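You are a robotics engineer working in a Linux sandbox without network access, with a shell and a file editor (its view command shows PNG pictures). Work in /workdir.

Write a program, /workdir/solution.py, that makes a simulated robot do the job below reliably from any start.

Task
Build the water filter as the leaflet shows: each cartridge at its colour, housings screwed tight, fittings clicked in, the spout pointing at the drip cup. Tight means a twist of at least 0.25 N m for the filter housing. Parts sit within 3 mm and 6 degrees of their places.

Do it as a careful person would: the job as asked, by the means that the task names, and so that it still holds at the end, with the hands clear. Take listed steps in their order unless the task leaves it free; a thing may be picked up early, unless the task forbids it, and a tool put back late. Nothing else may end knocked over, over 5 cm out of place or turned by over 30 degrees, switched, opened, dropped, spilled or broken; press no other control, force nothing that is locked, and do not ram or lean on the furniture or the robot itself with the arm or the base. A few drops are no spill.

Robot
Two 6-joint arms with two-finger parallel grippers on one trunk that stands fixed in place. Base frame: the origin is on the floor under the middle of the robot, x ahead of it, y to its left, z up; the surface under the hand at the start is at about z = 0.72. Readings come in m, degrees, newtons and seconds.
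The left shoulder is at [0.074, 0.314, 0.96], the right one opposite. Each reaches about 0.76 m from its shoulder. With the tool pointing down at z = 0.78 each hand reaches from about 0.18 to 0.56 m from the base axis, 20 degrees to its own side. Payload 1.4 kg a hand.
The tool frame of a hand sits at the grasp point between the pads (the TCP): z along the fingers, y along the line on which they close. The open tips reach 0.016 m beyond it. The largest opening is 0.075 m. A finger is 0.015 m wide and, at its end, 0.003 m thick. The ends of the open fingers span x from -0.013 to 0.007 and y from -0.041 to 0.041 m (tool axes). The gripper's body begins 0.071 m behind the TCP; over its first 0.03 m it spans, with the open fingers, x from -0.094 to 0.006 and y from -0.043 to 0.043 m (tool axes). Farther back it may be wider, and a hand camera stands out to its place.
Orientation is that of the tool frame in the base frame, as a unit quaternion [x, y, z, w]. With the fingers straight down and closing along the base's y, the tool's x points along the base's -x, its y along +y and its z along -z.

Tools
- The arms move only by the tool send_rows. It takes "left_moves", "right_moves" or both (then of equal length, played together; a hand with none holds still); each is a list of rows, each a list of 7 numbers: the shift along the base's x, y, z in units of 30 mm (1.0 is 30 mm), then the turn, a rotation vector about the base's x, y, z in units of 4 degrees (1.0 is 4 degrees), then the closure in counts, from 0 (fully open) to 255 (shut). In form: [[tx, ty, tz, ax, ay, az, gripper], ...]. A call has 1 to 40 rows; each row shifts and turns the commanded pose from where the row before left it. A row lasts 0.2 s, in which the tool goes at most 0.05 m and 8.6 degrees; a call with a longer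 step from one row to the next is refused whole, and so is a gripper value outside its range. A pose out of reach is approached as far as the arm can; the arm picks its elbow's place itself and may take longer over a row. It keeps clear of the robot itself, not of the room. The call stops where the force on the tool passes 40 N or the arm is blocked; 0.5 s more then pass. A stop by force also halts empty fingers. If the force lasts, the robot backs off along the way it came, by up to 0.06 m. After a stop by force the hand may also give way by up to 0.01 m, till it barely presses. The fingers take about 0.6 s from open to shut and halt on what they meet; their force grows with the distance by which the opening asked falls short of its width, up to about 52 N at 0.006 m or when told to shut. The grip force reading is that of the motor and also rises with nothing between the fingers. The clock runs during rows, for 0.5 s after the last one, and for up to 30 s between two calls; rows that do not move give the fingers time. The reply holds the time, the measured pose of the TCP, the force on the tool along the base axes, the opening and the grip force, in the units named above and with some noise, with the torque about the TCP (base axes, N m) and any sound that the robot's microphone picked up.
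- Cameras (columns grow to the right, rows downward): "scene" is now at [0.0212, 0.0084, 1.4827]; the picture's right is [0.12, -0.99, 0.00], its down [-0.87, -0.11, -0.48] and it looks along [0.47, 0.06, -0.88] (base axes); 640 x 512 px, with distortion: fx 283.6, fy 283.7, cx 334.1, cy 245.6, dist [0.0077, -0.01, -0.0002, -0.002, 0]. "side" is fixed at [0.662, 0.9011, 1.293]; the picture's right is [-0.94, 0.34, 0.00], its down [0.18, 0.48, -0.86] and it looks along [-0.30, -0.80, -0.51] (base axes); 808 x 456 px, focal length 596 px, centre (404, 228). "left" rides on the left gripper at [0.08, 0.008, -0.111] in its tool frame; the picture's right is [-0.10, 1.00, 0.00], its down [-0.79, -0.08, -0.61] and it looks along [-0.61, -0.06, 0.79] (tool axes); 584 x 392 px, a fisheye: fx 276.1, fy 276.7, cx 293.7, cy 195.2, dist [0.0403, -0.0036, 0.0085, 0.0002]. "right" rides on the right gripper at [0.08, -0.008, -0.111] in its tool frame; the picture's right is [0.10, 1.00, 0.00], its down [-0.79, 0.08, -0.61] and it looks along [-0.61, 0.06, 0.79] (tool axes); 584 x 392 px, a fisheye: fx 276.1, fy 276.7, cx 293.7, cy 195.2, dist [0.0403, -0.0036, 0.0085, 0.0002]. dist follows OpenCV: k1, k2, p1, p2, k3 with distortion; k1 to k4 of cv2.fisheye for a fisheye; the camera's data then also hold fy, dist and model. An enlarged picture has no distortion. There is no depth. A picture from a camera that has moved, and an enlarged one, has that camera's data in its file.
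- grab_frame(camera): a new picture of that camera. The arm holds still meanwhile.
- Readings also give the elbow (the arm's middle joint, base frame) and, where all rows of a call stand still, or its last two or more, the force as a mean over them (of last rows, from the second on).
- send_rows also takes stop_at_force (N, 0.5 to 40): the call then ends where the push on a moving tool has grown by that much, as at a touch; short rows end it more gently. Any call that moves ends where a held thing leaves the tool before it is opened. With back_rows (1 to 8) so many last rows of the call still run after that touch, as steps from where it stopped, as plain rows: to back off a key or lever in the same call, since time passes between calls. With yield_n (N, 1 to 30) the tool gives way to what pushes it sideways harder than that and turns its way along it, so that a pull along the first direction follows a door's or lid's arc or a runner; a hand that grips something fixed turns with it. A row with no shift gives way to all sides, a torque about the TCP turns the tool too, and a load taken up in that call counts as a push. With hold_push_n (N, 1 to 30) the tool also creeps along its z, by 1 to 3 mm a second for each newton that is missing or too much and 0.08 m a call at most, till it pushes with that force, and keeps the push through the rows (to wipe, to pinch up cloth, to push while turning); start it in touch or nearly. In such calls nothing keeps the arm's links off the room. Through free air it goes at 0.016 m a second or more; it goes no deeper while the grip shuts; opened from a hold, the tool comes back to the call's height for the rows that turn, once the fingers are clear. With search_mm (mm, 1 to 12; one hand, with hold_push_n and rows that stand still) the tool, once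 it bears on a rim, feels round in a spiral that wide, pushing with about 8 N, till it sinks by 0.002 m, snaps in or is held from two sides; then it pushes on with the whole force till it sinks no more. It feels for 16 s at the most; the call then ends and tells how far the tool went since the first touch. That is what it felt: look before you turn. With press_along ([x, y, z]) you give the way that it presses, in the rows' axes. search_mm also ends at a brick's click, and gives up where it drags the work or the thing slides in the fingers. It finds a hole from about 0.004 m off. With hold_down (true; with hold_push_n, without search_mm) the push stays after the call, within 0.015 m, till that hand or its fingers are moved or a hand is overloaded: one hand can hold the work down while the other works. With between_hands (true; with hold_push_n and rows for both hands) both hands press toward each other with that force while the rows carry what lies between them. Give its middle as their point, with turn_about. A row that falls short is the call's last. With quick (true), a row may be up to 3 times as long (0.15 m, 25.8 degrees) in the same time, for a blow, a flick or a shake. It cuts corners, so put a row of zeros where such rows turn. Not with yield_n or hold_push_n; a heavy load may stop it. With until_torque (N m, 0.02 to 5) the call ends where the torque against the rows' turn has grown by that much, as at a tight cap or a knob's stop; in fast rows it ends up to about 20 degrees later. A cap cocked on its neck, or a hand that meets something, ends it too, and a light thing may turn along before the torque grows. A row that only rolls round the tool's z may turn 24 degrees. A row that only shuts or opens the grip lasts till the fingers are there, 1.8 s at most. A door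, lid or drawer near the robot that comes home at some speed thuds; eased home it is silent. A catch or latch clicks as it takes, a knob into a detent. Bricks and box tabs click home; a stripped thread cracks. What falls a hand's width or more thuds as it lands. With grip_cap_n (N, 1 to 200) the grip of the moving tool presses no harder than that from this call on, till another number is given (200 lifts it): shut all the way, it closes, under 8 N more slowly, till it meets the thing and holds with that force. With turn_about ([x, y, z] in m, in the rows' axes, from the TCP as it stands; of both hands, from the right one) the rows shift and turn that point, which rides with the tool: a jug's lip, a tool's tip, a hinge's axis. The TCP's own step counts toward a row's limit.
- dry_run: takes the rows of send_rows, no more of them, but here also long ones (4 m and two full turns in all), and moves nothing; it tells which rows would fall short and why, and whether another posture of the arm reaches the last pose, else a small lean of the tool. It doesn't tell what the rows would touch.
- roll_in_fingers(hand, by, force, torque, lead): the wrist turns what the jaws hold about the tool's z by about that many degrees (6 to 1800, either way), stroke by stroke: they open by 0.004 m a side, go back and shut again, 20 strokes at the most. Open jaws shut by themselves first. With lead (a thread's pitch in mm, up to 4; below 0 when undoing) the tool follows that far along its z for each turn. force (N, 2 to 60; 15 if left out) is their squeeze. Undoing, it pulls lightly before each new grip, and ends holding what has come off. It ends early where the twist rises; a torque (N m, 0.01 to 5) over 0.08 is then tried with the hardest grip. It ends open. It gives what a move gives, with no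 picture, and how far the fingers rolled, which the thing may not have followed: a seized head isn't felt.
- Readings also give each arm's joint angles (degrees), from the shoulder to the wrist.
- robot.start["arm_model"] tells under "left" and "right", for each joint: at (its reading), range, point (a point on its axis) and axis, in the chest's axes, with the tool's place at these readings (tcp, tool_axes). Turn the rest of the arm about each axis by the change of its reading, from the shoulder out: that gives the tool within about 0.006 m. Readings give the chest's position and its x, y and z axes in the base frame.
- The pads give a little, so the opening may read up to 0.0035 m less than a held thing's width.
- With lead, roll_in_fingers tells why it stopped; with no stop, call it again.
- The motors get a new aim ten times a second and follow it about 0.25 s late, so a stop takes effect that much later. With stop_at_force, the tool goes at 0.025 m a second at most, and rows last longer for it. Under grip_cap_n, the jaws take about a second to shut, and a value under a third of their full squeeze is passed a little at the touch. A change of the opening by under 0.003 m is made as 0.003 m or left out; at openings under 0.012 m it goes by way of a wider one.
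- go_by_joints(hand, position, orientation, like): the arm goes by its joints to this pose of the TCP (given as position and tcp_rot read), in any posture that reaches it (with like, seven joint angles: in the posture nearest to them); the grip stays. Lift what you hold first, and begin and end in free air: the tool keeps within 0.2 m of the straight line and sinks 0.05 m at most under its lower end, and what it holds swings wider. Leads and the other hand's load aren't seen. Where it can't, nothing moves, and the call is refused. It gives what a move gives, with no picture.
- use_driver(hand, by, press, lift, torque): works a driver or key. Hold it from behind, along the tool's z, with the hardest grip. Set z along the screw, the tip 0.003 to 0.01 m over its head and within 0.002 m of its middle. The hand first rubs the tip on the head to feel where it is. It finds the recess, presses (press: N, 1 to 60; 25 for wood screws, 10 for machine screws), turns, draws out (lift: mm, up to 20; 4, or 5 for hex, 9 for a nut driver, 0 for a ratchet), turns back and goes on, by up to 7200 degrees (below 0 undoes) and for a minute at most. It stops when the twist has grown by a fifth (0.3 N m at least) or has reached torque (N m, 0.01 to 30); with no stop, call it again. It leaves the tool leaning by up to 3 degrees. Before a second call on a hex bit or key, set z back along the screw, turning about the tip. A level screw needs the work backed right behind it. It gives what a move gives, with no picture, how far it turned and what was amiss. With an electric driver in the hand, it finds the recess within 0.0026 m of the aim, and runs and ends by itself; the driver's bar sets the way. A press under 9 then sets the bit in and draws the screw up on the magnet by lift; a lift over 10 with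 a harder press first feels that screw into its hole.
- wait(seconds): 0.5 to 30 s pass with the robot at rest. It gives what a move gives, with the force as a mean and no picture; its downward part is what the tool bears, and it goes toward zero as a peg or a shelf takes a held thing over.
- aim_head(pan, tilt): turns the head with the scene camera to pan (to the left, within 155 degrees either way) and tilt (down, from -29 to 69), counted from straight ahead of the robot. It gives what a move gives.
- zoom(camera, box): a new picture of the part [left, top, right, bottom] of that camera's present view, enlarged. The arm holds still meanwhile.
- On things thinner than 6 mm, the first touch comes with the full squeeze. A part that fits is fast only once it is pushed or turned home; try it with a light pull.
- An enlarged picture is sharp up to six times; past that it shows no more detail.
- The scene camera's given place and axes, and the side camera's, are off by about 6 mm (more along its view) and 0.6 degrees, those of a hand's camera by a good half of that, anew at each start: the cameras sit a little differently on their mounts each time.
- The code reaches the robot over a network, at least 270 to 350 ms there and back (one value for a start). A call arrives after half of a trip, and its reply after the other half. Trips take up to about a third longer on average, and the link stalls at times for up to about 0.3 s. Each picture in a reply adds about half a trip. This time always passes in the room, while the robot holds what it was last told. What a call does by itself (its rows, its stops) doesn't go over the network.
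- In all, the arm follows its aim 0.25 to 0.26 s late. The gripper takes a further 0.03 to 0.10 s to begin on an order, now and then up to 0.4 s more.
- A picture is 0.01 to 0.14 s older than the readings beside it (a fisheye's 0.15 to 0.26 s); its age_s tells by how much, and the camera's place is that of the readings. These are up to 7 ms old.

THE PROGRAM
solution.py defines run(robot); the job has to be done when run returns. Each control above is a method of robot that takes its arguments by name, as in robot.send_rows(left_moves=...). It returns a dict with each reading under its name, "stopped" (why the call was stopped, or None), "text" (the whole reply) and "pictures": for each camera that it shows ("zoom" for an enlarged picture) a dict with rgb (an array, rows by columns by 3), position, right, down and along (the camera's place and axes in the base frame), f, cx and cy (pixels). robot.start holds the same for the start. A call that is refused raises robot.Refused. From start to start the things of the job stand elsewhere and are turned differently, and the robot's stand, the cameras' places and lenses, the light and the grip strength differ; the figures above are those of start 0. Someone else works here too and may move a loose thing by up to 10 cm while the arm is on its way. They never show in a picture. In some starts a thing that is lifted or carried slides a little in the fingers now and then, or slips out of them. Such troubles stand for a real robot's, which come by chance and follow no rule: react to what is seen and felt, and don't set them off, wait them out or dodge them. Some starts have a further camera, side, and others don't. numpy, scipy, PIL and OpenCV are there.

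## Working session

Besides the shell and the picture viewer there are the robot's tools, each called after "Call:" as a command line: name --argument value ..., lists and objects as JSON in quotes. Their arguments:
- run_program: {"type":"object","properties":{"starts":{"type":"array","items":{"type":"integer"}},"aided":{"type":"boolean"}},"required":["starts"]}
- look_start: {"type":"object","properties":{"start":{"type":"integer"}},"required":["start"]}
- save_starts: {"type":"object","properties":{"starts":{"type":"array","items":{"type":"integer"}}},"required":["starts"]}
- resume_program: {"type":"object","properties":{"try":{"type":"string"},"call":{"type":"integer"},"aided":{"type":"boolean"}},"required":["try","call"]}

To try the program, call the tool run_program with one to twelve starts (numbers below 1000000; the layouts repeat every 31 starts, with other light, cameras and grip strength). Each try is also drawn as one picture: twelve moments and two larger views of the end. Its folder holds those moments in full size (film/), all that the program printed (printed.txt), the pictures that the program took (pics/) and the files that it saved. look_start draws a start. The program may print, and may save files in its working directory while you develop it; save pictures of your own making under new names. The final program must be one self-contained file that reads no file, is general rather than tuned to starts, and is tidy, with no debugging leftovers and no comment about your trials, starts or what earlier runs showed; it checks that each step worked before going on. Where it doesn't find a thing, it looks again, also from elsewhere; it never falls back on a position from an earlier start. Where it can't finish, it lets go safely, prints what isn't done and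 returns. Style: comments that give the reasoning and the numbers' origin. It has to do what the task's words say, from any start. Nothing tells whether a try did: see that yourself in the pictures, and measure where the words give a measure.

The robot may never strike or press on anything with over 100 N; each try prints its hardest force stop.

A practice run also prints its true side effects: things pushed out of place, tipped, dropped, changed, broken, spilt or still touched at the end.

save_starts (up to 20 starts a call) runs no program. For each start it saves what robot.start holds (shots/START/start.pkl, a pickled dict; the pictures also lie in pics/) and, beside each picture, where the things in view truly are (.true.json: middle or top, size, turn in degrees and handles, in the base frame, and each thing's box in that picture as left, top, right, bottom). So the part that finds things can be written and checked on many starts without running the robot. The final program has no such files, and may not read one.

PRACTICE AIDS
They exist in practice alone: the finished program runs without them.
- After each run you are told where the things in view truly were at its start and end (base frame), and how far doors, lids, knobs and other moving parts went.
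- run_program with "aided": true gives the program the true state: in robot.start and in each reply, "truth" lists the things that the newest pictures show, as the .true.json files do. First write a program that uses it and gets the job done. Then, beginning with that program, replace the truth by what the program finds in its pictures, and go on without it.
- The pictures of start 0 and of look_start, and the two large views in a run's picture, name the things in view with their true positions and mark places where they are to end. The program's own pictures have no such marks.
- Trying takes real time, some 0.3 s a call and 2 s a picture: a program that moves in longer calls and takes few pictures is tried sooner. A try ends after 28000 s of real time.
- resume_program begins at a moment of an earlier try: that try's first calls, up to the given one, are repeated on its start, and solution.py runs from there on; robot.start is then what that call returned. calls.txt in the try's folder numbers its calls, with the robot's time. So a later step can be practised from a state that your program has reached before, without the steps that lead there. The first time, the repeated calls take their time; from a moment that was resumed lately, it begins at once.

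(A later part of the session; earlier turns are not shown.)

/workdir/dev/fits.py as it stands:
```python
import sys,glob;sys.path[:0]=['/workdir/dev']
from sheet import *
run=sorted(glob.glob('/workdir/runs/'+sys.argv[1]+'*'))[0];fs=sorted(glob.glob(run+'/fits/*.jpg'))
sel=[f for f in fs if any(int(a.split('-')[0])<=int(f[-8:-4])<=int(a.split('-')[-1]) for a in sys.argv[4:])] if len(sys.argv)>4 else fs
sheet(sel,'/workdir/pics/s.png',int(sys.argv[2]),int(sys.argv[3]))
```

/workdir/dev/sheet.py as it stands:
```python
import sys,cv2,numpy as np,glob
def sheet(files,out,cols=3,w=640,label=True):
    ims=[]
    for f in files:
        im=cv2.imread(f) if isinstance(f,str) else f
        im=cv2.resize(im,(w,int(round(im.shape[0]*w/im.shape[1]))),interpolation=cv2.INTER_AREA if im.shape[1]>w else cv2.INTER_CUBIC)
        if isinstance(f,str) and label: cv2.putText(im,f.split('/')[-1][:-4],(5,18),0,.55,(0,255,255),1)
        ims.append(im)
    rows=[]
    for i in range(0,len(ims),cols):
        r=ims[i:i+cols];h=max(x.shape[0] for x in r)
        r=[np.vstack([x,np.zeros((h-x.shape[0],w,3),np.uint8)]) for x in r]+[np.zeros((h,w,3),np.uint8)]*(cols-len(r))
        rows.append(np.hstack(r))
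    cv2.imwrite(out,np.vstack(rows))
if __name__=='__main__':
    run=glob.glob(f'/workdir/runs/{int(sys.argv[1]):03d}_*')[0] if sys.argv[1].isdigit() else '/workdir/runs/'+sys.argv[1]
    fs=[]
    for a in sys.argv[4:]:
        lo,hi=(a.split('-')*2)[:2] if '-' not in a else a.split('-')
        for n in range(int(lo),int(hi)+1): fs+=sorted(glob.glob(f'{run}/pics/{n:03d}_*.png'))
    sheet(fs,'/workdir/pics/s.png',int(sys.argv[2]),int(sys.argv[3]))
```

Call:
run_program --starts '[55,58,59,72,61,62,64,66,68,69,133,167]'

```text
start 55: the program ran to its end; ended at 1946 s after 912 calls; force stops 0; side effects: none; picture: runs/052_start55/film.png
truly, at the start (base frame, m): water filter base middle [0.494, 0.014, 0.75], turned -92.0 degrees; seal ring middle [0.29, 0.152, 0.734], turned -87.0 degrees; sediment cartridge middle [0.367, 0.236, 0.777], turned -39.0 degrees; spacer disc middle [0.358, -0.134, 0.725], turned -97.0 degrees; seal ring middle [0.294, 0.064, 0.734], turned -87.0 degrees; carbon cartridge middle [0.433, 0.234, 0.777], turned -86.0 degrees; spacer disc middle [0.447, -0.406, 0.725], turned 109.0 degrees; seal ring middle [0.298, -0.024, 0.734], turned -87.0 degrees; ceramic cartridge middle [0.527, 0.197, 0.777], turned -95.0 degrees; spacer disc middle [0.61, -0.256, 0.725], turned 8.0 degrees; drip cup middle [0.28, -0.182, 0.73], turned -97.0 degrees; drip grid middle [0.453, 0.394, 0.733], turned -71.0 degrees; filter housing middle [0.326, 0.335, 0.748], turned 2.0 degrees; filter housing middle [0.443, 0.305, 0.785], turned -90.0 degrees; filter housing middle [0.6, 0.316, 0.748], turned 108.0 degrees; inlet nipple middle [0.515, -0.214, 0.73], turned -120.0 degrees
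truly, at the end (base frame, m): water filter base middle [0.493, 0.015, 0.75], turned -92.0 degrees; seal ring middle [0.524, 0.014, 0.758], turned -14.0 degrees; sediment cartridge middle [0.526, 0.102, 0.813], turned -110.0 degrees; spacer disc middle [0.526, 0.102, 0.866], turned -62.0 degrees; seal ring middle [0.526, 0.102, 0.758], turned 130.0 degrees; carbon cartridge middle [0.523, 0.014, 0.813], turned -157.0 degrees; spacer disc middle [0.521, -0.074, 0.866], turned 144.0 degrees; seal ring middle [0.521, -0.074, 0.758], turned 34.0 degrees; ceramic cartridge middle [0.52, -0.074, 0.813], turned -137.0 degrees; spacer disc middle [0.524, 0.014, 0.866], turned -8.0 degrees; drip cup middle [0.445, 0.052, 0.744], turned -92.0 degrees; drip grid middle [0.446, 0.051, 0.751], turned -92.0 degrees; filter housing middle [0.526, 0.102, 0.825], turned 113.0 degrees; filter housing middle [0.523, 0.014, 0.825], turned -148.0 degrees; filter housing middle [0.521, -0.074, 0.825], turned -179.0 degrees; inlet nipple middle [0.447, 0.128, 0.764], turned 156.0 degrees
The water filter is built.
calls 912 troubles 1

start 58: the program ran to its end; ended at 1829 s after 780 calls; force stops 0; side effects: none; picture: runs/052_start58/film.png
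truly, at the start (base frame, m): water filter base middle [0.437, 0.043, 0.75], turned -90.0 degrees; seal ring middle [0.248, 0.157, 0.734], turned -96.0 degrees; sediment cartridge middle [0.262, 0.231, 0.777], turned -89.0 degrees; spacer disc middle [0.314, -0.12, 0.725], turned -82.0 degrees; seal ring middle [0.239, 0.07, 0.734], turned -96.0 degrees; carbon cartridge middle [0.406, 0.255, 0.777], turned 153.0 degrees; spacer disc middle [0.46, -0.342, 0.725], turned -126.0 degrees; seal ring middle [0.23, -0.018, 0.734], turned -96.0 degrees; ceramic cartridge middle [0.475, 0.264, 0.777], turned -20.0 degrees; spacer disc middle [0.539, -0.253, 0.725], turned 33.0 degrees; drip cup middle [0.227, -0.179, 0.73], turned -98.0 degrees; drip grid middle [0.226, 0.289, 0.733], turned 2.0 degrees; filter housing middle [0.252, 0.436, 0.748], turned 116.0 degrees; filter housing middle [0.413, 0.364, 0.748], turned 149.0 degrees; filter housing middle [0.609, 0.411, 0.748], turned -74.0 degrees; inlet nipple middle [0.446, -0.183, 0.73], turned 16.0 degrees
truly, at the end (base frame, m): water filter base middle [0.437, 0.043, 0.75], turned -90.0 degrees; seal ring middle [0.468, -0.045, 0.758], turned -20.0 degrees; sediment cartridge middle [0.467, 0.132, 0.813], turned -178.0 degrees; spacer disc middle [0.468, -0.045, 0.866], turned -54.0 degrees; seal ring middle [0.467, 0.131, 0.758], turned 155.0 degrees; carbon cartridge middle [0.467, 0.043, 0.813], turned 104.0 degrees; spacer disc middle [0.467, 0.131, 0.866], turned -71.0 degrees; seal ring middle [0.467, 0.043, 0.758], turned -167.0 degrees; ceramic cartridge middle [0.468, -0.045, 0.813], turned -1.0 degrees; spacer disc middle [0.468, 0.043, 0.866], turned 51.0 degrees; drip cup middle [0.388, 0.08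, 0.744], turned 90.0 degrees; drip grid middle [0.389, 0.079, 0.751], turned -90.0 degrees; filter housing middle [0.467, 0.043, 0.825], turned -179.0 degrees; filter housing middle [0.467, 0.131, 0.825], turned 103.0 degrees; filter housing middle [0.467, -0.045, 0.825], turned 143.0 degrees; inlet nipple middle [0.387, 0.155, 0.764], turned -147.0 degrees
The water filter is built.
calls 780 troubles 2

start 59: the program ran to its end; ended at 1975 s after 813 calls; force stops 1, the hardest at 40 N; side effects: none; picture: runs/052_start59/film.png
truly, at the start (base frame, m): water filter base middle [0.475, 0.0, 0.75], turned -93.0 degrees; seal ring middle [0.322, 0.086, 0.734], turned -89.0 degrees; sediment cartridge middle [0.409, 0.208, 0.777], turned 5.0 degrees; spacer disc middle [0.312, -0.417, 0.725], turned -133.0 degrees; seal ring middle [0.323, -0.002, 0.734], turned -89.0 degrees; carbon cartridge middle [0.483, 0.212, 0.777], turned -20.0 degrees; spacer disc middle [0.648, -0.267, 0.725], turned -175.0 degrees; seal ring middle [0.325, -0.09, 0.734], turned -89.0 degrees; ceramic cartridge middle [0.545, 0.184, 0.777], turned -86.0 degrees; spacer disc middle [0.527, -0.201, 0.725], turned -113.0 degrees; drip cup middle [0.273, -0.2, 0.73], turned 171.0 degrees; drip grid middle [0.312, 0.231, 0.733], turned -48.0 degrees; filter housing middle [0.356, 0.394, 0.748], turned -38.0 degrees; filter housing middle [0.432, 0.292, 0.785], turned -85.0 degrees; filter housing middle [0.599, 0.284, 0.748], turned -167.0 degrees; inlet nipple middle [0.427, -0.355, 0.73], turned 35.0 degrees
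truly, at the end (base frame, m): water filter base middle [0.475, 0.0, 0.75], turned -94.0 degrees; seal ring middle [0.506, -0.003, 0.758], turned -3.0 degrees; sediment cartridge middle [0.51, 0.086, 0.813], turned -38.0 degrees; spacer disc middle [0.499, -0.09, 0.866], turned -1.0 degrees; seal ring middle [0.511, 0.085, 0.758], turned 134.0 degrees; carbon cartridge middle [0.505, -0.003, 0.813], turned -84.0 degrees; spacer disc middle [0.51, 0.086, 0.866], turned 173.0 degrees; seal ring middle [0.499, -0.09, 0.758], turned 29.0 degrees; ceramic cartridge middle [0.5, -0.09, 0.813], turned 171.0 degrees; spacer disc middle [0.505, -0.002, 0.866], turned -157.0 degrees; drip cup middle [0.428, 0.041, 0.744], turned 86.0 degrees; drip grid middle [0.429, 0.04, 0.751], turned -94.0 degrees; filter housing middle [0.505, -0.002, 0.825], turned 167.0 degrees; filter housing middle [0.499, -0.09, 0.825], turned -166.0 degrees; filter housing middle [0.511, 0.086, 0.825], turned 101.0 degrees; inlet nipple middle [0.432, 0.115, 0.764], turned 129.0 degrees
The knob has clicked in, but is not seen to sit straight.
The water filter is built.
calls 813 troubles 2

start 72: the program ran to its end; ended at 1768 s after 746 calls; force stops 0; side effects: none; picture: runs/052_start72/film.png
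truly, at the start (base frame, m): water filter base middle [0.46, 0.01, 0.75], turned -90.0 degrees; seal ring middle [0.288, 0.086, 0.734], turned -96.0 degrees; sediment cartridge middle [0.36, 0.228, 0.777], turned 16.0 degrees; spacer disc middle [0.341, -0.182, 0.725], turned -143.0 degrees; seal ring middle [0.279, -0.001, 0.734], turned -96.0 degrees; carbon cartridge middle [0.463, 0.304, 0.777], turned -5.0 degrees; spacer disc middle [0.489, -0.208, 0.725], turned -26.0 degrees; seal ring middle [0.27, -0.089, 0.734], turned -96.0 degrees; ceramic cartridge middle [0.493, 0.203, 0.777], turned 56.0 degrees; spacer disc middle [0.626, -0.248, 0.725], turned -91.0 degrees; drip cup middle [0.264, -0.235, 0.73], turned -86.0 degrees; drip grid middle [0.269, 0.382, 0.733], turned 174.0 degrees; filter housing middle [0.265, 0.256, 0.785], turned -84.0 degrees; filter housing middle [0.409, 0.392, 0.748], turned 168.0 degrees; filter housing middle [0.604, 0.347, 0.748], turned 166.0 degrees; inlet nipple middle [0.589, -0.335, 0.73], turned 109.0 degrees
truly, at the end (base frame, m): water filter base middle [0.458, 0.01, 0.75], turned -90.0 degrees; seal ring middle [0.488, 0.098, 0.758], turned 148.0 degrees; sediment cartridge middle [0.489, 0.097, 0.813], turned -39.0 degrees; spacer disc middle [0.489, 0.097, 0.866], turned -80.0 degrees; seal ring middle [0.488, 0.01, 0.758], turned 122.0 degrees; carbon cartridge middle [0.489, 0.009, 0.813], turned -44.0 degrees; spacer disc middle [0.488, 0.009, 0.866], turned 54.0 degrees; seal ring middle [0.488, -0.078, 0.758], turned 33.0 degrees; ceramic cartridge middle [0.487, -0.078, 0.813], turned 7.0 degrees; spacer disc middle [0.487, -0.078, 0.866], turned -129.0 degrees; drip cup middle [0.407, 0.047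, 0.744], turned -90.0 degrees; drip grid middle [0.407, 0.047, 0.751], turned 90.0 degrees; filter housing middle [0.487, -0.079, 0.825], turned -180.0 degrees; filter housing middle [0.489, 0.097, 0.825], turned 83.0 degrees; filter housing middle [0.488, 0.009, 0.825], turned -180.0 degrees; inlet nipple middle [0.409, 0.122, 0.764], turned 169.0 degrees
The water filter is built.
calls 746 troubles 1

start 61: the program ran to its end; ended at 1856 s after 766 calls; force stops 0; side effects: none; picture: runs/052_start61/film.png
truly, at the start (base frame, m): water filter base middle [0.404, 0.041, 0.75], turned -86.0 degrees; seal ring middle [0.256, 0.094, 0.734], turned -86.0 degrees; sediment cartridge middle [0.358, 0.251, 0.777], turned 97.0 degrees; spacer disc middle [0.214, -0.301, 0.725], turned -81.0 degrees; seal ring middle [0.262, 0.006, 0.734], turned -86.0 degrees; carbon cartridge middle [0.422, 0.298, 0.777], turned 65.0 degrees; spacer disc middle [0.619, -0.206, 0.725], turned 122.0 degrees; seal ring middle [0.268, -0.081, 0.734], turned -86.0 degrees; ceramic cartridge middle [0.643, 0.33, 0.777], turned -64.0 degrees; spacer disc middle [0.334, -0.33, 0.725], turned 123.0 degrees; drip cup middle [0.25, -0.165, 0.73], turned -172.0 degrees; drip grid middle [0.337, 0.325, 0.733], turned 98.0 degrees; filter housing middle [0.235, 0.39, 0.748], turned -106.0 degrees; filter housing middle [0.388, 0.42, 0.748], turned 12.0 degrees; filter housing middle [0.528, 0.388, 0.748], turned 136.0 degrees; inlet nipple middle [0.418, -0.308, 0.73], turned -110.0 degrees
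truly, at the end (base frame, m): water filter base middle [0.404, 0.041, 0.75], turned -86.0 degrees; seal ring middle [0.428, 0.13, 0.758], turned -22.0 degrees; sediment cartridge middle [0.428, 0.131, 0.813], turned 43.0 degrees; spacer disc middle [0.434, 0.043, 0.866], turned -143.0 degrees; seal ring middle [0.433, 0.043, 0.758], turned -34.0 degrees; carbon cartridge middle [0.434, 0.043, 0.813], turned 129.0 degrees; spacer disc middle [0.44, -0.045, 0.866], turned 124.0 degrees; seal ring middle [0.44, -0.044, 0.758], turned -55.0 degrees; ceramic cartridge middle [0.44, -0.045, 0.813], turned -70.0 degrees; spacer disc middle [0.428, 0.131, 0.866], turned -133.0 degrees; drip cup middle [0.351, 0.073, 0.744], turned -86.0 degrees; drip grid middle [0.352, 0.072, 0.751], turned 94.0 degrees; filter housing middle [0.427, 0.131, 0.825], turned 139.0 degrees; filter housing middle [0.44, -0.045, 0.825], turned -174.0 degrees; filter housing middle [0.434, 0.043, 0.825], turned -172.0 degrees; inlet nipple middle [0.346, 0.149, 0.764], turned 66.0 degrees
The water filter is built.
calls 766 troubles 1

start 62: the program ran to its end; ended at 1805 s after 769 calls; force stops 0; side effects: none; picture: runs/052_start62/film.png
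truly, at the start (base frame, m): water filter base middle [0.483, 0.079, 0.75], turned -94.0 degrees; seal ring middle [0.312, 0.158, 0.734], turned -81.0 degrees; sediment cartridge middle [0.304, 0.233, 0.777], turned 176.0 degrees; spacer disc middle [0.322, -0.364, 0.725], turned -51.0 degrees; seal ring middle [0.326, 0.071, 0.734], turned -81.0 degrees; carbon cartridge middle [0.484, 0.269, 0.777], turned -87.0 degrees; spacer disc middle [0.408, -0.328, 0.725], turned 30.0 degrees; seal ring middle [0.339, -0.015, 0.734], turned -81.0 degrees; ceramic cartridge middle [0.578, 0.317, 0.777], turned 89.0 degrees; spacer disc middle [0.502, -0.12, 0.725], turned 43.0 degrees; drip cup middle [0.264, -0.138, 0.73], turned -113.0 degrees; drip grid middle [0.282, 0.417, 0.733], turned 81.0 degrees; filter housing middle [0.355, 0.361, 0.785], turned -84.0 degrees; filter housing middle [0.463, 0.343, 0.785], turned -71.0 degrees; filter housing middle [0.663, 0.407, 0.748], turned -4.0 degrees; inlet nipple middle [0.606, -0.161, 0.73], turned 82.0 degrees
truly, at the end (base frame, m): water filter base middle [0.482, 0.079, 0.75], turned -94.0 degrees; seal ring middle [0.507, -0.011, 0.758], turned -3.0 degrees; sediment cartridge middle [0.519, 0.164, 0.813], turned 121.0 degrees; spacer disc middle [0.506, -0.011, 0.866], turned 35.0 degrees; seal ring middle [0.513, 0.076, 0.758], turned 133.0 degrees; carbon cartridge middle [0.512, 0.076, 0.813], turned 178.0 degrees; spacer disc middle [0.513, 0.076, 0.866], turned 77.0 degrees; seal ring middle [0.518, 0.164, 0.758], turned 150.0 degrees; ceramic cartridge middle [0.505, -0.011, 0.813], turned 145.0 degrees; spacer disc middle [0.518, 0.165, 0.866], turned 92.0 degrees; drip cup middle [0.435, 0.118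, 0.744], turned -94.0 degrees; drip grid middle [0.436, 0.118, 0.751], turned -94.0 degrees; filter housing middle [0.512, 0.076, 0.825], turned -154.0 degrees; filter housing middle [0.506, -0.011, 0.825], turned -153.0 degrees; filter housing middle [0.519, 0.164, 0.825], turned 107.0 degrees; inlet nipple middle [0.441, 0.194, 0.764], turned -106.0 degrees
The water filter is built.
calls 769 troubles 1

start 64: the program ran to its end; ended at 1647 s after 730 calls; force stops 0; side effects: none; picture: runs/052_start64/film.png
truly, at the start (base frame, m): water filter base middle [0.451, 0.015, 0.75], turned -96.0 degrees; seal ring middle [0.301, 0.149, 0.734], turned -87.0 degrees; sediment cartridge middle [0.374, 0.21, 0.777], turned -75.0 degrees; spacer disc middle [0.622, -0.33, 0.725], turned 48.0 degrees; seal ring middle [0.306, 0.061, 0.734], turned -87.0 degrees; carbon cartridge middle [0.498, 0.208, 0.777], turned -128.0 degrees; spacer disc middle [0.432, -0.18, 0.725], turned 27.0 degrees; seal ring middle [0.311, -0.027, 0.734], turned -87.0 degrees; ceramic cartridge middle [0.603, 0.232, 0.777], turned 171.0 degrees; spacer disc middle [0.479, -0.399, 0.725], turned 135.0 degrees; drip cup middle [0.289, -0.192, 0.73], turned -129.0 degrees; drip grid middle [0.283, 0.254, 0.733], turned -97.0 degrees; filter housing middle [0.296, 0.381, 0.748], turned 133.0 degrees; filter housing middle [0.431, 0.346, 0.748], turned -101.0 degrees; filter housing middle [0.57, 0.324, 0.748], turned -153.0 degrees; inlet nipple middle [0.522, -0.404, 0.73], turned -20.0 degrees
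truly, at the end (base frame, m): water filter base middle [0.451, 0.016, 0.75], turned -96.0 degrees; seal ring middle [0.489, 0.101, 0.758], turned 176.0 degrees; sediment cartridge middle [0.49, 0.1, 0.813], turned -120.0 degrees; spacer disc middle [0.49, 0.1, 0.866], turned 78.0 degrees; seal ring middle [0.472, -0.074, 0.758], turned 33.0 degrees; carbon cartridge middle [0.48, 0.013, 0.813], turned -164.0 degrees; spacer disc middle [0.471, -0.075, 0.866], turned 39.0 degrees; seal ring middle [0.481, 0.012, 0.758], turned 72.0 degrees; ceramic cartridge middle [0.471, -0.075, 0.813], turned 155.0 degrees; spacer disc middle [0.48, 0.013, 0.866], turned 169.0 degrees; drip cup middle [0.405, 0.058, 0.744], turned -96.0 degrees; drip grid middle [0.405, 0.058, 0.751], turned -96.0 degrees; filter housing middle [0.481, 0.013, 0.825], turned 4.0 degrees; filter housing middle [0.472, -0.075, 0.825], turned 169.0 degrees; filter housing middle [0.49, 0.1, 0.825], turned 114.0 degrees; inlet nipple middle [0.413, 0.132, 0.764], turned -130.0 degrees
The water filter is built.
calls 730 troubles 2

start 66: the program ran to its end; ended at 1873 s after 815 calls; force stops 0; side effects: none; picture: runs/052_start66/film.png
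truly, at the start (base frame, m): water filter base middle [0.41, 0.01, 0.75], turned -90.0 degrees; seal ring middle [0.244, 0.123, 0.734], turned -98.0 degrees; sediment cartridge middle [0.24, 0.203, 0.777], turned 28.0 degrees; spacer disc middle [0.357, -0.406, 0.725], turned -82.0 degrees; seal ring middle [0.232, 0.036, 0.734], turned -98.0 degrees; carbon cartridge middle [0.329, 0.195, 0.777], turned 0.0 degrees; spacer disc middle [0.389, -0.177, 0.725], turned -83.0 degrees; seal ring middle [0.219, -0.051, 0.734], turned -98.0 degrees; ceramic cartridge middle [0.477, 0.219, 0.777], turned 54.0 degrees; spacer disc middle [0.534, -0.349, 0.725], turned 39.0 degrees; drip cup middle [0.248, -0.178, 0.73], turned -88.0 degrees; drip grid middle [0.424, 0.375, 0.733], turned 84.0 degrees; filter housing middle [0.312, 0.31, 0.785], turned -78.0 degrees; filter housing middle [0.395, 0.292, 0.785], turned -94.0 degrees; filter housing middle [0.608, 0.324, 0.748], turned 27.0 degrees; inlet nipple middle [0.412, -0.231, 0.73], turned 111.0 degrees
truly, at the end (base frame, m): water filter base middle [0.41, 0.01, 0.75], turned -90.0 degrees; seal ring middle [0.439, 0.099, 0.758], turned 139.0 degrees; sediment cartridge middle [0.44, 0.098, 0.813], turned -76.0 degrees; spacer disc middle [0.439, 0.01, 0.866], turned 60.0 degrees; seal ring middle [0.44, -0.077, 0.758], turned -142.0 degrees; carbon cartridge middle [0.44, 0.01, 0.813], turned -60.0 degrees; spacer disc middle [0.44, -0.078, 0.866], turned 75.0 degrees; seal ring middle [0.44, 0.011, 0.758], turned -139.0 degrees; ceramic cartridge middle [0.44, -0.077, 0.813], turned 5.0 degrees; spacer disc middle [0.44, 0.099, 0.866], turned 167.0 degrees; drip cup middle [0.36, 0.047, 0.744], turned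 90.0 degrees; drip grid middle [0.361, 0.046, 0.751], turned 90.0 degrees; filter housing middle [0.44, -0.078, 0.825], turned -155.0 degrees; filter housing middle [0.44, 0.01, 0.825], turned -150.0 degrees; filter housing middle [0.44, 0.098, 0.825], turned 92.0 degrees; inlet nipple middle [0.36, 0.122, 0.764], turned -56.0 degrees
The water filter is built.
calls 815 troubles 2

start 68: the program ran to its end; ended at 1905 s after 783 calls; force stops 0; side effects: none; picture: runs/052_start68/film.png
truly, at the start (base frame, m): water filter base middle [0.398, 0.049, 0.75], turned -98.0 degrees; seal ring middle [0.221, 0.15, 0.734], turned -88.0 degrees; sediment cartridge middle [0.424, 0.245, 0.777], turned 0.0 degrees; spacer disc middle [0.375, -0.359, 0.725], turned 13.0 degrees; seal ring middle [0.224, 0.062, 0.734], turned -88.0 degrees; carbon cartridge middle [0.419, 0.305, 0.777], turned -7.0 degrees; spacer disc middle [0.328, -0.146, 0.725], turned -11.0 degrees; seal ring middle [0.228, -0.026, 0.734], turned -88.0 degrees; ceramic cartridge middle [0.614, 0.318, 0.777], turned 10.0 degrees; spacer disc middle [0.496, -0.147, 0.725], turned -88.0 degrees; drip cup middle [0.248, -0.151, 0.73], turned -98.0 degrees; drip grid middle [0.229, 0.34, 0.733], turned -24.0 degrees; filter housing middle [0.249, 0.466, 0.748], turned 101.0 degrees; filter housing middle [0.387, 0.417, 0.748], turned -163.0 degrees; filter housing middle [0.549, 0.428, 0.748], turned -140.0 degrees; inlet nipple middle [0.579, -0.193, 0.73], turned -70.0 degrees
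truly, at the end (base frame, m): water filter base middle [0.398, 0.049, 0.75], turned -98.0 degrees; seal ring middle [0.427, 0.046, 0.758], turned 129.0 degrees; sediment cartridge middle [0.44, 0.132, 0.813], turned -16.0 degrees; spacer disc middle [0.428, 0.045, 0.866], turned 166.0 degrees; seal ring middle [0.417, -0.042, 0.758], turned -131.0 degrees; carbon cartridge middle [0.428, 0.045, 0.813], turned 4.0 degrees; spacer disc middle [0.44, 0.132, 0.866], turned 31.0 degrees; seal ring middle [0.439, 0.133, 0.758], turned 153.0 degrees; ceramic cartridge middle [0.416, -0.042, 0.813], turned 13.0 degrees; spacer disc middle [0.416, -0.043, 0.866], turned 142.0 degrees; drip cup middle [0.354, 0.093, 0.744], turned -98.0 degrees; drip grid middle [0.355, 0.092, 0.751], turned -98.0 degrees; filter housing middle [0.428, 0.045, 0.825], turned 160.0 degrees; filter housing middle [0.44, 0.133, 0.825], turned 114.0 degrees; filter housing middle [0.416, -0.042, 0.825], turned 158.0 degrees; inlet nipple middle [0.364, 0.167, 0.764], turned -130.0 degrees
The water filter is built.
calls 783 troubles 2

start 69: the program ran to its end; ended at 1853 s after 778 calls; force stops 0; side effects: none; picture: runs/052_start69/film.png
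truly, at the start (base frame, m): water filter base middle [0.438, 0.061, 0.75], turned -87.0 degrees; seal ring middle [0.22, 0.202, 0.734], turned -87.0 degrees; sediment cartridge middle [0.31, 0.214, 0.777], turned -169.0 degrees; spacer disc middle [0.291, -0.358, 0.725], turned 42.0 degrees; seal ring middle [0.224, 0.114, 0.734], turned -87.0 degrees; carbon cartridge middle [0.516, 0.326, 0.777], turned 42.0 degrees; spacer disc middle [0.59, -0.244, 0.725], turned 11.0 degrees; seal ring middle [0.229, 0.026, 0.734], turned -87.0 degrees; ceramic cartridge middle [0.473, 0.259, 0.777], turned -66.0 degrees; spacer disc middle [0.473, -0.128, 0.725], turned -18.0 degrees; drip cup middle [0.215, -0.098, 0.73], turned -96.0 degrees; drip grid middle [0.469, 0.407, 0.733], turned 148.0 degrees; filter housing middle [0.268, 0.372, 0.748], turned -111.0 degrees; filter housing middle [0.377, 0.358, 0.785], turned -92.0 degrees; filter housing middle [0.599, 0.384, 0.748], turned 84.0 degrees; inlet nipple middle [0.446, -0.164, 0.73], turned -68.0 degrees
truly, at the end (base frame, m): water filter base middle [0.437, 0.061, 0.75], turned -87.0 degrees; seal ring middle [0.464, 0.15, 0.758], turned -104.0 degrees; sediment cartridge middle [0.464, 0.15, 0.813], turned 144.0 degrees; spacer disc middle [0.471, -0.026, 0.866], turned 165.0 degrees; seal ring middle [0.468, 0.062, 0.758], turned -20.0 degrees; carbon cartridge middle [0.467, 0.062, 0.813], turned 4.0 degrees; spacer disc middle [0.464, 0.15, 0.866], turned -1.0 degrees; seal ring middle [0.471, -0.026, 0.758], turned 57.0 degrees; ceramic cartridge middle [0.471, -0.026, 0.813], turned -179.0 degrees; spacer disc middle [0.467, 0.062, 0.866], turned -65.0 degrees; drip cup middle [0.386, 0.094,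 0.744], turned 93.0 degrees; drip grid middle [0.387, 0.094, 0.751], turned 92.0 degrees; filter housing middle [0.467, 0.062, 0.825], turned -160.0 degrees; filter housing middle [0.471, -0.026, 0.825], turned -169.0 degrees; filter housing middle [0.463, 0.15, 0.825], turned 128.0 degrees; inlet nipple middle [0.382, 0.17, 0.764], turned -57.0 degrees
The water filter is built.
calls 778 troubles 1

start 133: the program ran to its end; ended at 2471 s after 1252 calls; force stops 0; side effects: none; picture: runs/052_start133/film.png
truly, at the start (base frame, m): water filter base middle [0.461, -0.053, 0.75], turned 90.0 degrees; seal ring middle [0.291, 0.042, 0.734], turned -87.0 degrees; sediment cartridge middle [0.265, 0.234, 0.777], turned -89.0 degrees; spacer disc middle [0.313, -0.474, 0.725], turned -103.0 degrees; seal ring middle [0.295, -0.046, 0.734], turned -87.0 degrees; carbon cartridge middle [0.47, 0.143, 0.777], turned -89.0 degrees; spacer disc middle [0.551, -0.469, 0.725], turned 85.0 degrees; seal ring middle [0.3, -0.133, 0.734], turned -87.0 degrees; ceramic cartridge middle [0.541, 0.19, 0.777], turned -67.0 degrees; spacer disc middle [0.683, -0.35, 0.725], turned 134.0 degrees; drip cup middle [0.267, -0.249, 0.73], turned -83.0 degrees; drip grid middle [0.298, 0.159, 0.733], turned -163.0 degrees; filter housing middle [0.298, 0.361, 0.748], turned 80.0 degrees; filter housing middle [0.415, 0.228, 0.785], turned -58.0 degrees; filter housing middle [0.577, 0.299, 0.748], turned -155.0 degrees; inlet nipple middle [0.358, -0.495, 0.73], turned -9.0 degrees
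truly, at the end (base frame, m): water filter base middle [0.461, -0.054, 0.75], turned 90.0 degrees; seal ring middle [0.431, -0.141, 0.758], turned -130.0 degrees; sediment cartridge middle [0.43, -0.142, 0.813], turned -129.0 degrees; spacer disc middle [0.43, -0.142, 0.866], turned 103.0 degrees; seal ring middle [0.432, 0.035, 0.758], turned -148.0 degrees; carbon cartridge middle [0.431, -0.053, 0.813], turned -120.0 degrees; spacer disc middle [0.431, 0.034, 0.866], turned -148.0 degrees; seal ring middle [0.431, -0.053, 0.758], turned -148.0 degrees; ceramic cartridge middle [0.431, 0.034, 0.813], turned -18.0 degrees; spacer disc middle [0.431, -0.053, 0.866], turned 110.0 degrees; drip cup middle [0.512, -0.091, 0.744], turned -90.0 degrees; drip grid middle [0.512, -0.091, 0.751], turned 90.0 degrees; filter housing middle [0.431, -0.054, 0.825], turned -169.0 degrees; filter housing middle [0.431, -0.142, 0.825], turned -66.0 degrees; filter housing middle [0.432, 0.034, 0.825], turned 86.0 degrees; inlet nipple middle [0.51, -0.166, 0.764], turned -10.0 degrees
Stopped: the spout is not found
Not done: spout
calls 1252 troubles 10

start 167: the program ran to its end; ended at 1889 s after 787 calls; force stops 0; side effects: none; picture: runs/052_start167/film.png
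truly, at the start (base frame, m): water filter base middle [0.487, -0.012, 0.75], turned 92.0 degrees; seal ring middle [0.282, 0.09, 0.734], turned -93.0 degrees; sediment cartridge middle [0.354, 0.269, 0.777], turned 175.0 degrees; spacer disc middle [0.358, -0.035, 0.725], turned -81.0 degrees; seal ring middle [0.277, 0.003, 0.734], turned -93.0 degrees; carbon cartridge middle [0.376, 0.194, 0.777], turned -165.0 degrees; spacer disc middle [0.656, -0.336, 0.725], turned 103.0 degrees; seal ring middle [0.272, -0.085, 0.734], turned -93.0 degrees; ceramic cartridge middle [0.48, 0.184, 0.777], turned -3.0 degrees; spacer disc middle [0.47, -0.223, 0.725], turned 120.0 degrees; drip cup middle [0.324, -0.189, 0.73], turned 173.0 degrees; drip grid middle [0.277, 0.205, 0.733], turned -121.0 degrees; filter housing middle [0.302, 0.391, 0.748], turned 99.0 degrees; filter housing middle [0.443, 0.305, 0.785], turned -90.0 degrees; filter housing middle [0.535, 0.308, 0.748], turned 11.0 degrees; inlet nipple middle [0.452, -0.38, 0.73], turned 158.0 degrees
truly, at the end (base frame, m): water filter base middle [0.487, -0.012, 0.75], turned 92.0 degrees; seal ring middle [0.457, -0.013, 0.758], turned -20.0 degrees; sediment cartridge middle [0.46, -0.101, 0.813], turned -174.0 degrees; spacer disc middle [0.457, -0.013, 0.866], turned -80.0 degrees; seal ring middle [0.455, 0.075, 0.758], turned 145.0 degrees; carbon cartridge middle [0.457, -0.013, 0.813], turned 116.0 degrees; spacer disc middle [0.46, -0.101, 0.866], turned 136.0 degrees; seal ring middle [0.461, -0.101, 0.758], turned -158.0 degrees; ceramic cartridge middle [0.454, 0.074, 0.813], turned -22.0 degrees; spacer disc middle [0.455, 0.074, 0.866], turned -144.0 degrees; drip cup middle [0.54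, -0.047, 0.744], turned -88.0 degrees; drip grid middle [0.54, -0.046, 0.751], turned -88.0 degrees; filter housing middle [0.46, -0.101, 0.825], turned 175.0 degrees; filter housing middle [0.457, -0.013, 0.825], turned -65.0 degrees; filter housing middle [0.454, 0.075, 0.825], turned 75.0 degrees; inlet nipple middle [0.541, -0.123, 0.764], turned -105.0 degrees
The water filter is built.
calls 787 troubles 3
```

```bash
cd /workdir; for r in runs/052_start*; do echo "== $r"; awk '/CHECKPOINT/{c=$4" "$5" "$6} /TROUBLE/{print $1,"["c"]",$5,$6,$7,$8,$9,$10,$11,$12,$13,$14}' $r/notes.txt; done; c=$(grep "CHECKPOINT install spout" runs/052_start133/notes.txt | head -1 | sed 's/#\([0-9]*\).*/\1/'); awk -F'[# ]' -v a=$c '$2>=a' runs/052_start133/notes.txt | cut -c1-200 | head -30
```

```text
== runs/052_start133
#251 [install spacer disc] the fingers did not close on it   
#729 [install spout 45] it does not click in     
#739 [install spout 45] the fingers did not close on it   
#822 [install spout 45] the spout is not found     
#906 [install spout 45] the spout is not found     
#990 [install spout 45] the spout is not found     
#999 [install spout 45] it is not where it was    
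#1083 [install spout 45] the spout is not found     
#1167 [install spout 45] the spout is not found     
#1251 [install spout 45] the spout is not found     
== runs/052_start167
#227 [install spacer disc] it is not where it was    
#618 [install drip grid] it does not sit as it should   
#624 [install drip grid] something is in the way     
== runs/052_start55
#778 [install inlet nipple] TEST by touch       
== runs/052_start58
#306 [install housing 88] TEST by touch       
#693 [install inlet nipple] it does not click in     
== runs/052_start59
#229 [install spacer disc] stopped in row 8 (right hand): the force on the
#634 [install drip grid] TEST by touch       
== runs/052_start61
#259 [install spacer disc] the fingers did not close on it   
== runs/052_start62
#284 [install spacer disc] the fingers did not close on it   
== runs/052_start64
#380 [install housing 0] stopped in row 10 (left hand): the held thing left
#385 [install housing 0] the pose is out of reach    
== runs/052_start66
#216 [install spacer disc] it is not where it was    
#715 [install inlet nipple] it does not click in     
== runs/052_start68
#297 [install housing 88] stopped in row 7 (left hand): the held thing left
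#691 [install inlet nipple] it does not click in     
== runs/052_start69
#153 [install seal ring] it does not sit as it should   
== runs/052_start72
#391 [install housing 0] it is not where it was    
#697 1614s base sup 0.87 n 103 sh 0.37 [ 0.56  0.15 -0.13 -0.01 -0.18 -0.13]
#697 1614s seated inlet nipple 0.95 62 [-2.26 -0.02  0.59] [5.07 0.14] -0.01
#697 1614s CHECKPOINT install spout 45 cpu 119
#697 1614s stops spout 12 5.31 13 -9999
#697 1614s target True [ 0.5  -0.01  0.76] 39 19
#697 1614s PLAN spout 3.81 right 259 0
#701 1626s block sup 0.93 n 181 sh 0.94 [-0.75 -0.49  0.84 -0.26 -0.03 -0.08]
#701 1626s loose sup 0.65 n 152 sh 0.91 [ 0.69 -0.3  -0.15  1.72  0.28  1.07] 1.0 []
#702 1629s land [ 1.23 -0.39 -1.31]
#703 1634s down [0.47 0.51 1.02]
#704 1635s grip 8.4 50.8 [ 0.25  0.42  1.07  0.17 -0.2   0.07]
#706 1638s held sup 0.88 n 131 sh 0.78 [ -0.89  -9.56 -12.71  -0.86  -0.13  -1.39]
#709 1648s held sup 0.87 n 135 sh 0.79 [ 0.03  0.55 -0.68  0.43 -0.02 -0.03]
#710 1648s base sup 0.89 n 188 sh 0.35 [ 0.52 -0.53  0.45  0.02  0.11 -0.04]
#711 1652s land [-1.77 -2.04 -4.14]
#712 1655s land [-1.34  0.26 -2.81]
#713 1657s land [1.98 1.03 3.5 ]
#715 1661s land [-0.45  0.25 -0.68]
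#716 1661s held sup 0.90 n 135 sh 0.78 [-0.29  0.21 -0.33  0.05  0.07  0.06]
#717 1661s base sup 0.88 n 180 sh 0.34 [ 0.2  -0.61  0.02  0.01  0.03 -0.02]
#718 1668s at [ 1.39 -1.63  4.28] [-0.15  0.21] [6.  2.9 0.4]
#719 1668s held sup 0.81 n 119 sh 0.69 [ 0.82 -0.04  0.66 -0.04 -0.46 -0.25]
#719 1668s at [ 1.42 -0.81  4.94] [-0.19 -0.25] [6.  2.9 0.4]
#720 1671s at [-0.54  0.39  3.63] [ 0.11 -0.38] [-11.6  -6.5  -3.1]
#721 1674s push 8 [-2.  -1.1  6. ] False None
#722 1676s push 14 [ 1.5  1.1 13.9] False None
#723 1679s push 20 [ 0.8  0.2 20.2] False None
#724 1681s push 25 [ 0.4  0.7 25.3] False None
#725 1683s REPLY stopped in row 6 (right hand): the arm was blocked; the commanded pose is now the measured one [[0.1, -0.06, -0.03]] {"right joints allow a turn about the tool's z of": [180.0, -60.0]
#726 1684s push 30 [-9.4 -4.8 -1.7] False stopped in row 6 (right hand): the arm was blocked; the commanded pose is now the measured one
```

View /workdir/runs/052_start133/film.png

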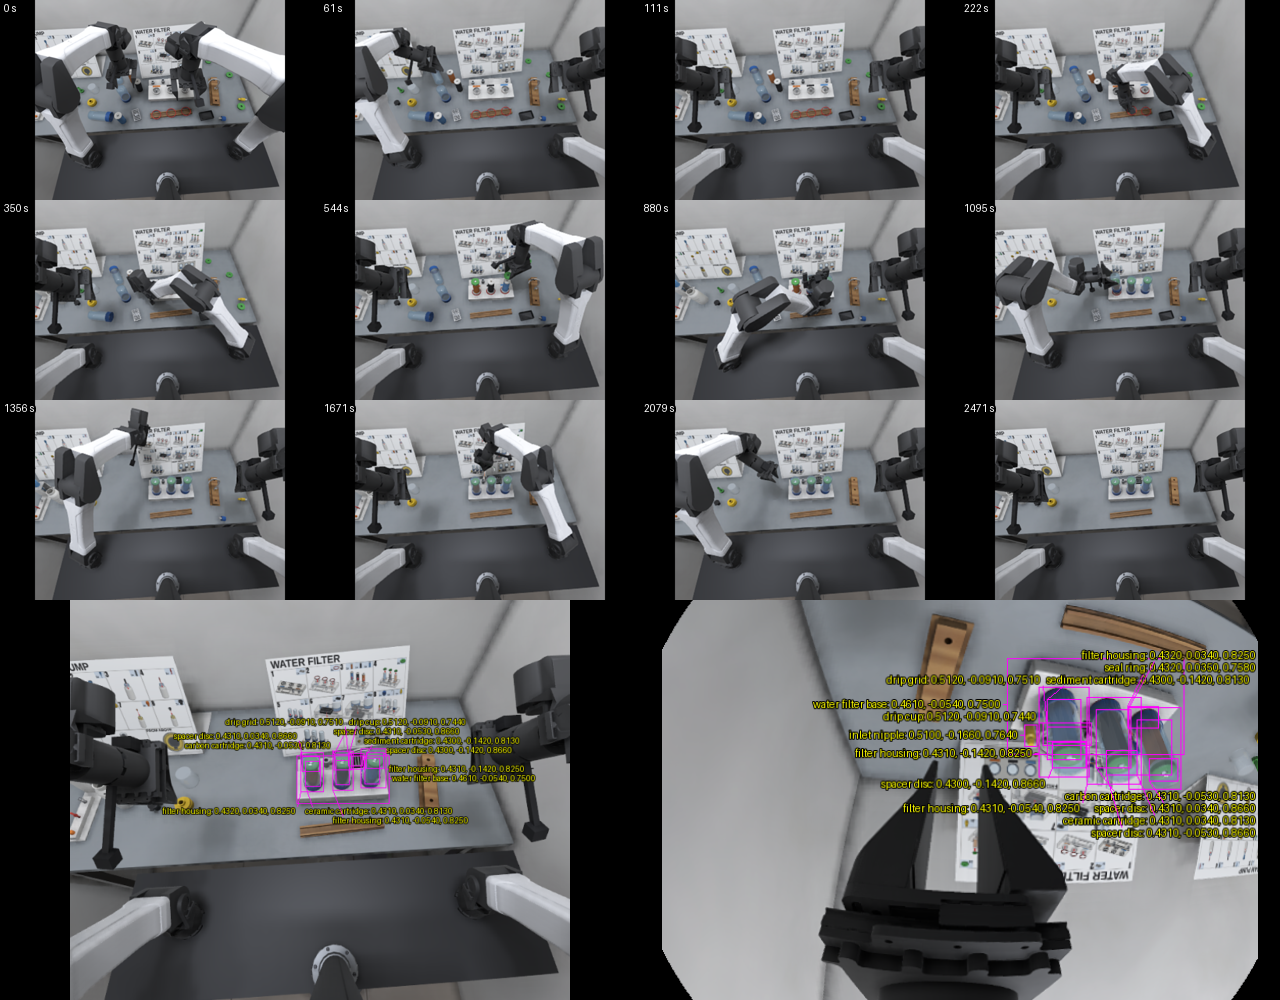

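```bash
cd /workdir && python3 dev/fits.py 052_start133 3 420 701 706 716 717 719 735; ./n 052_start133 726 745 | cut -c1-120
```

```text
#726 push 30 [-9.4 -4.8 -1.7] False stopped in row 6 (right hand): the arm was blocked
#729 TROUBLE advance it does not click in
#729 PLAN spout 0.99 left 254 0
#734 base 0.84 n 178 [2 -1.4 1.4 -0.2 -0.1 0]
#734 loose 0.55 n 196 [-0.8 -0.4 0 0.2 1 4.6] 1.0 []
#735 land [0.1 -0.4 3.7]
#736 down [-1.1 1 -5.3]
#737 down [-1.1 -0.1 -2.2]
#738 down [-1.3 -0.4 -1.1]
#739 grip 0.0 39.2 [-0.9 -0.5 -0.5 -0.1 0.1 -0.2]
#739 TROUBLE advance the fingers did not close on it
```

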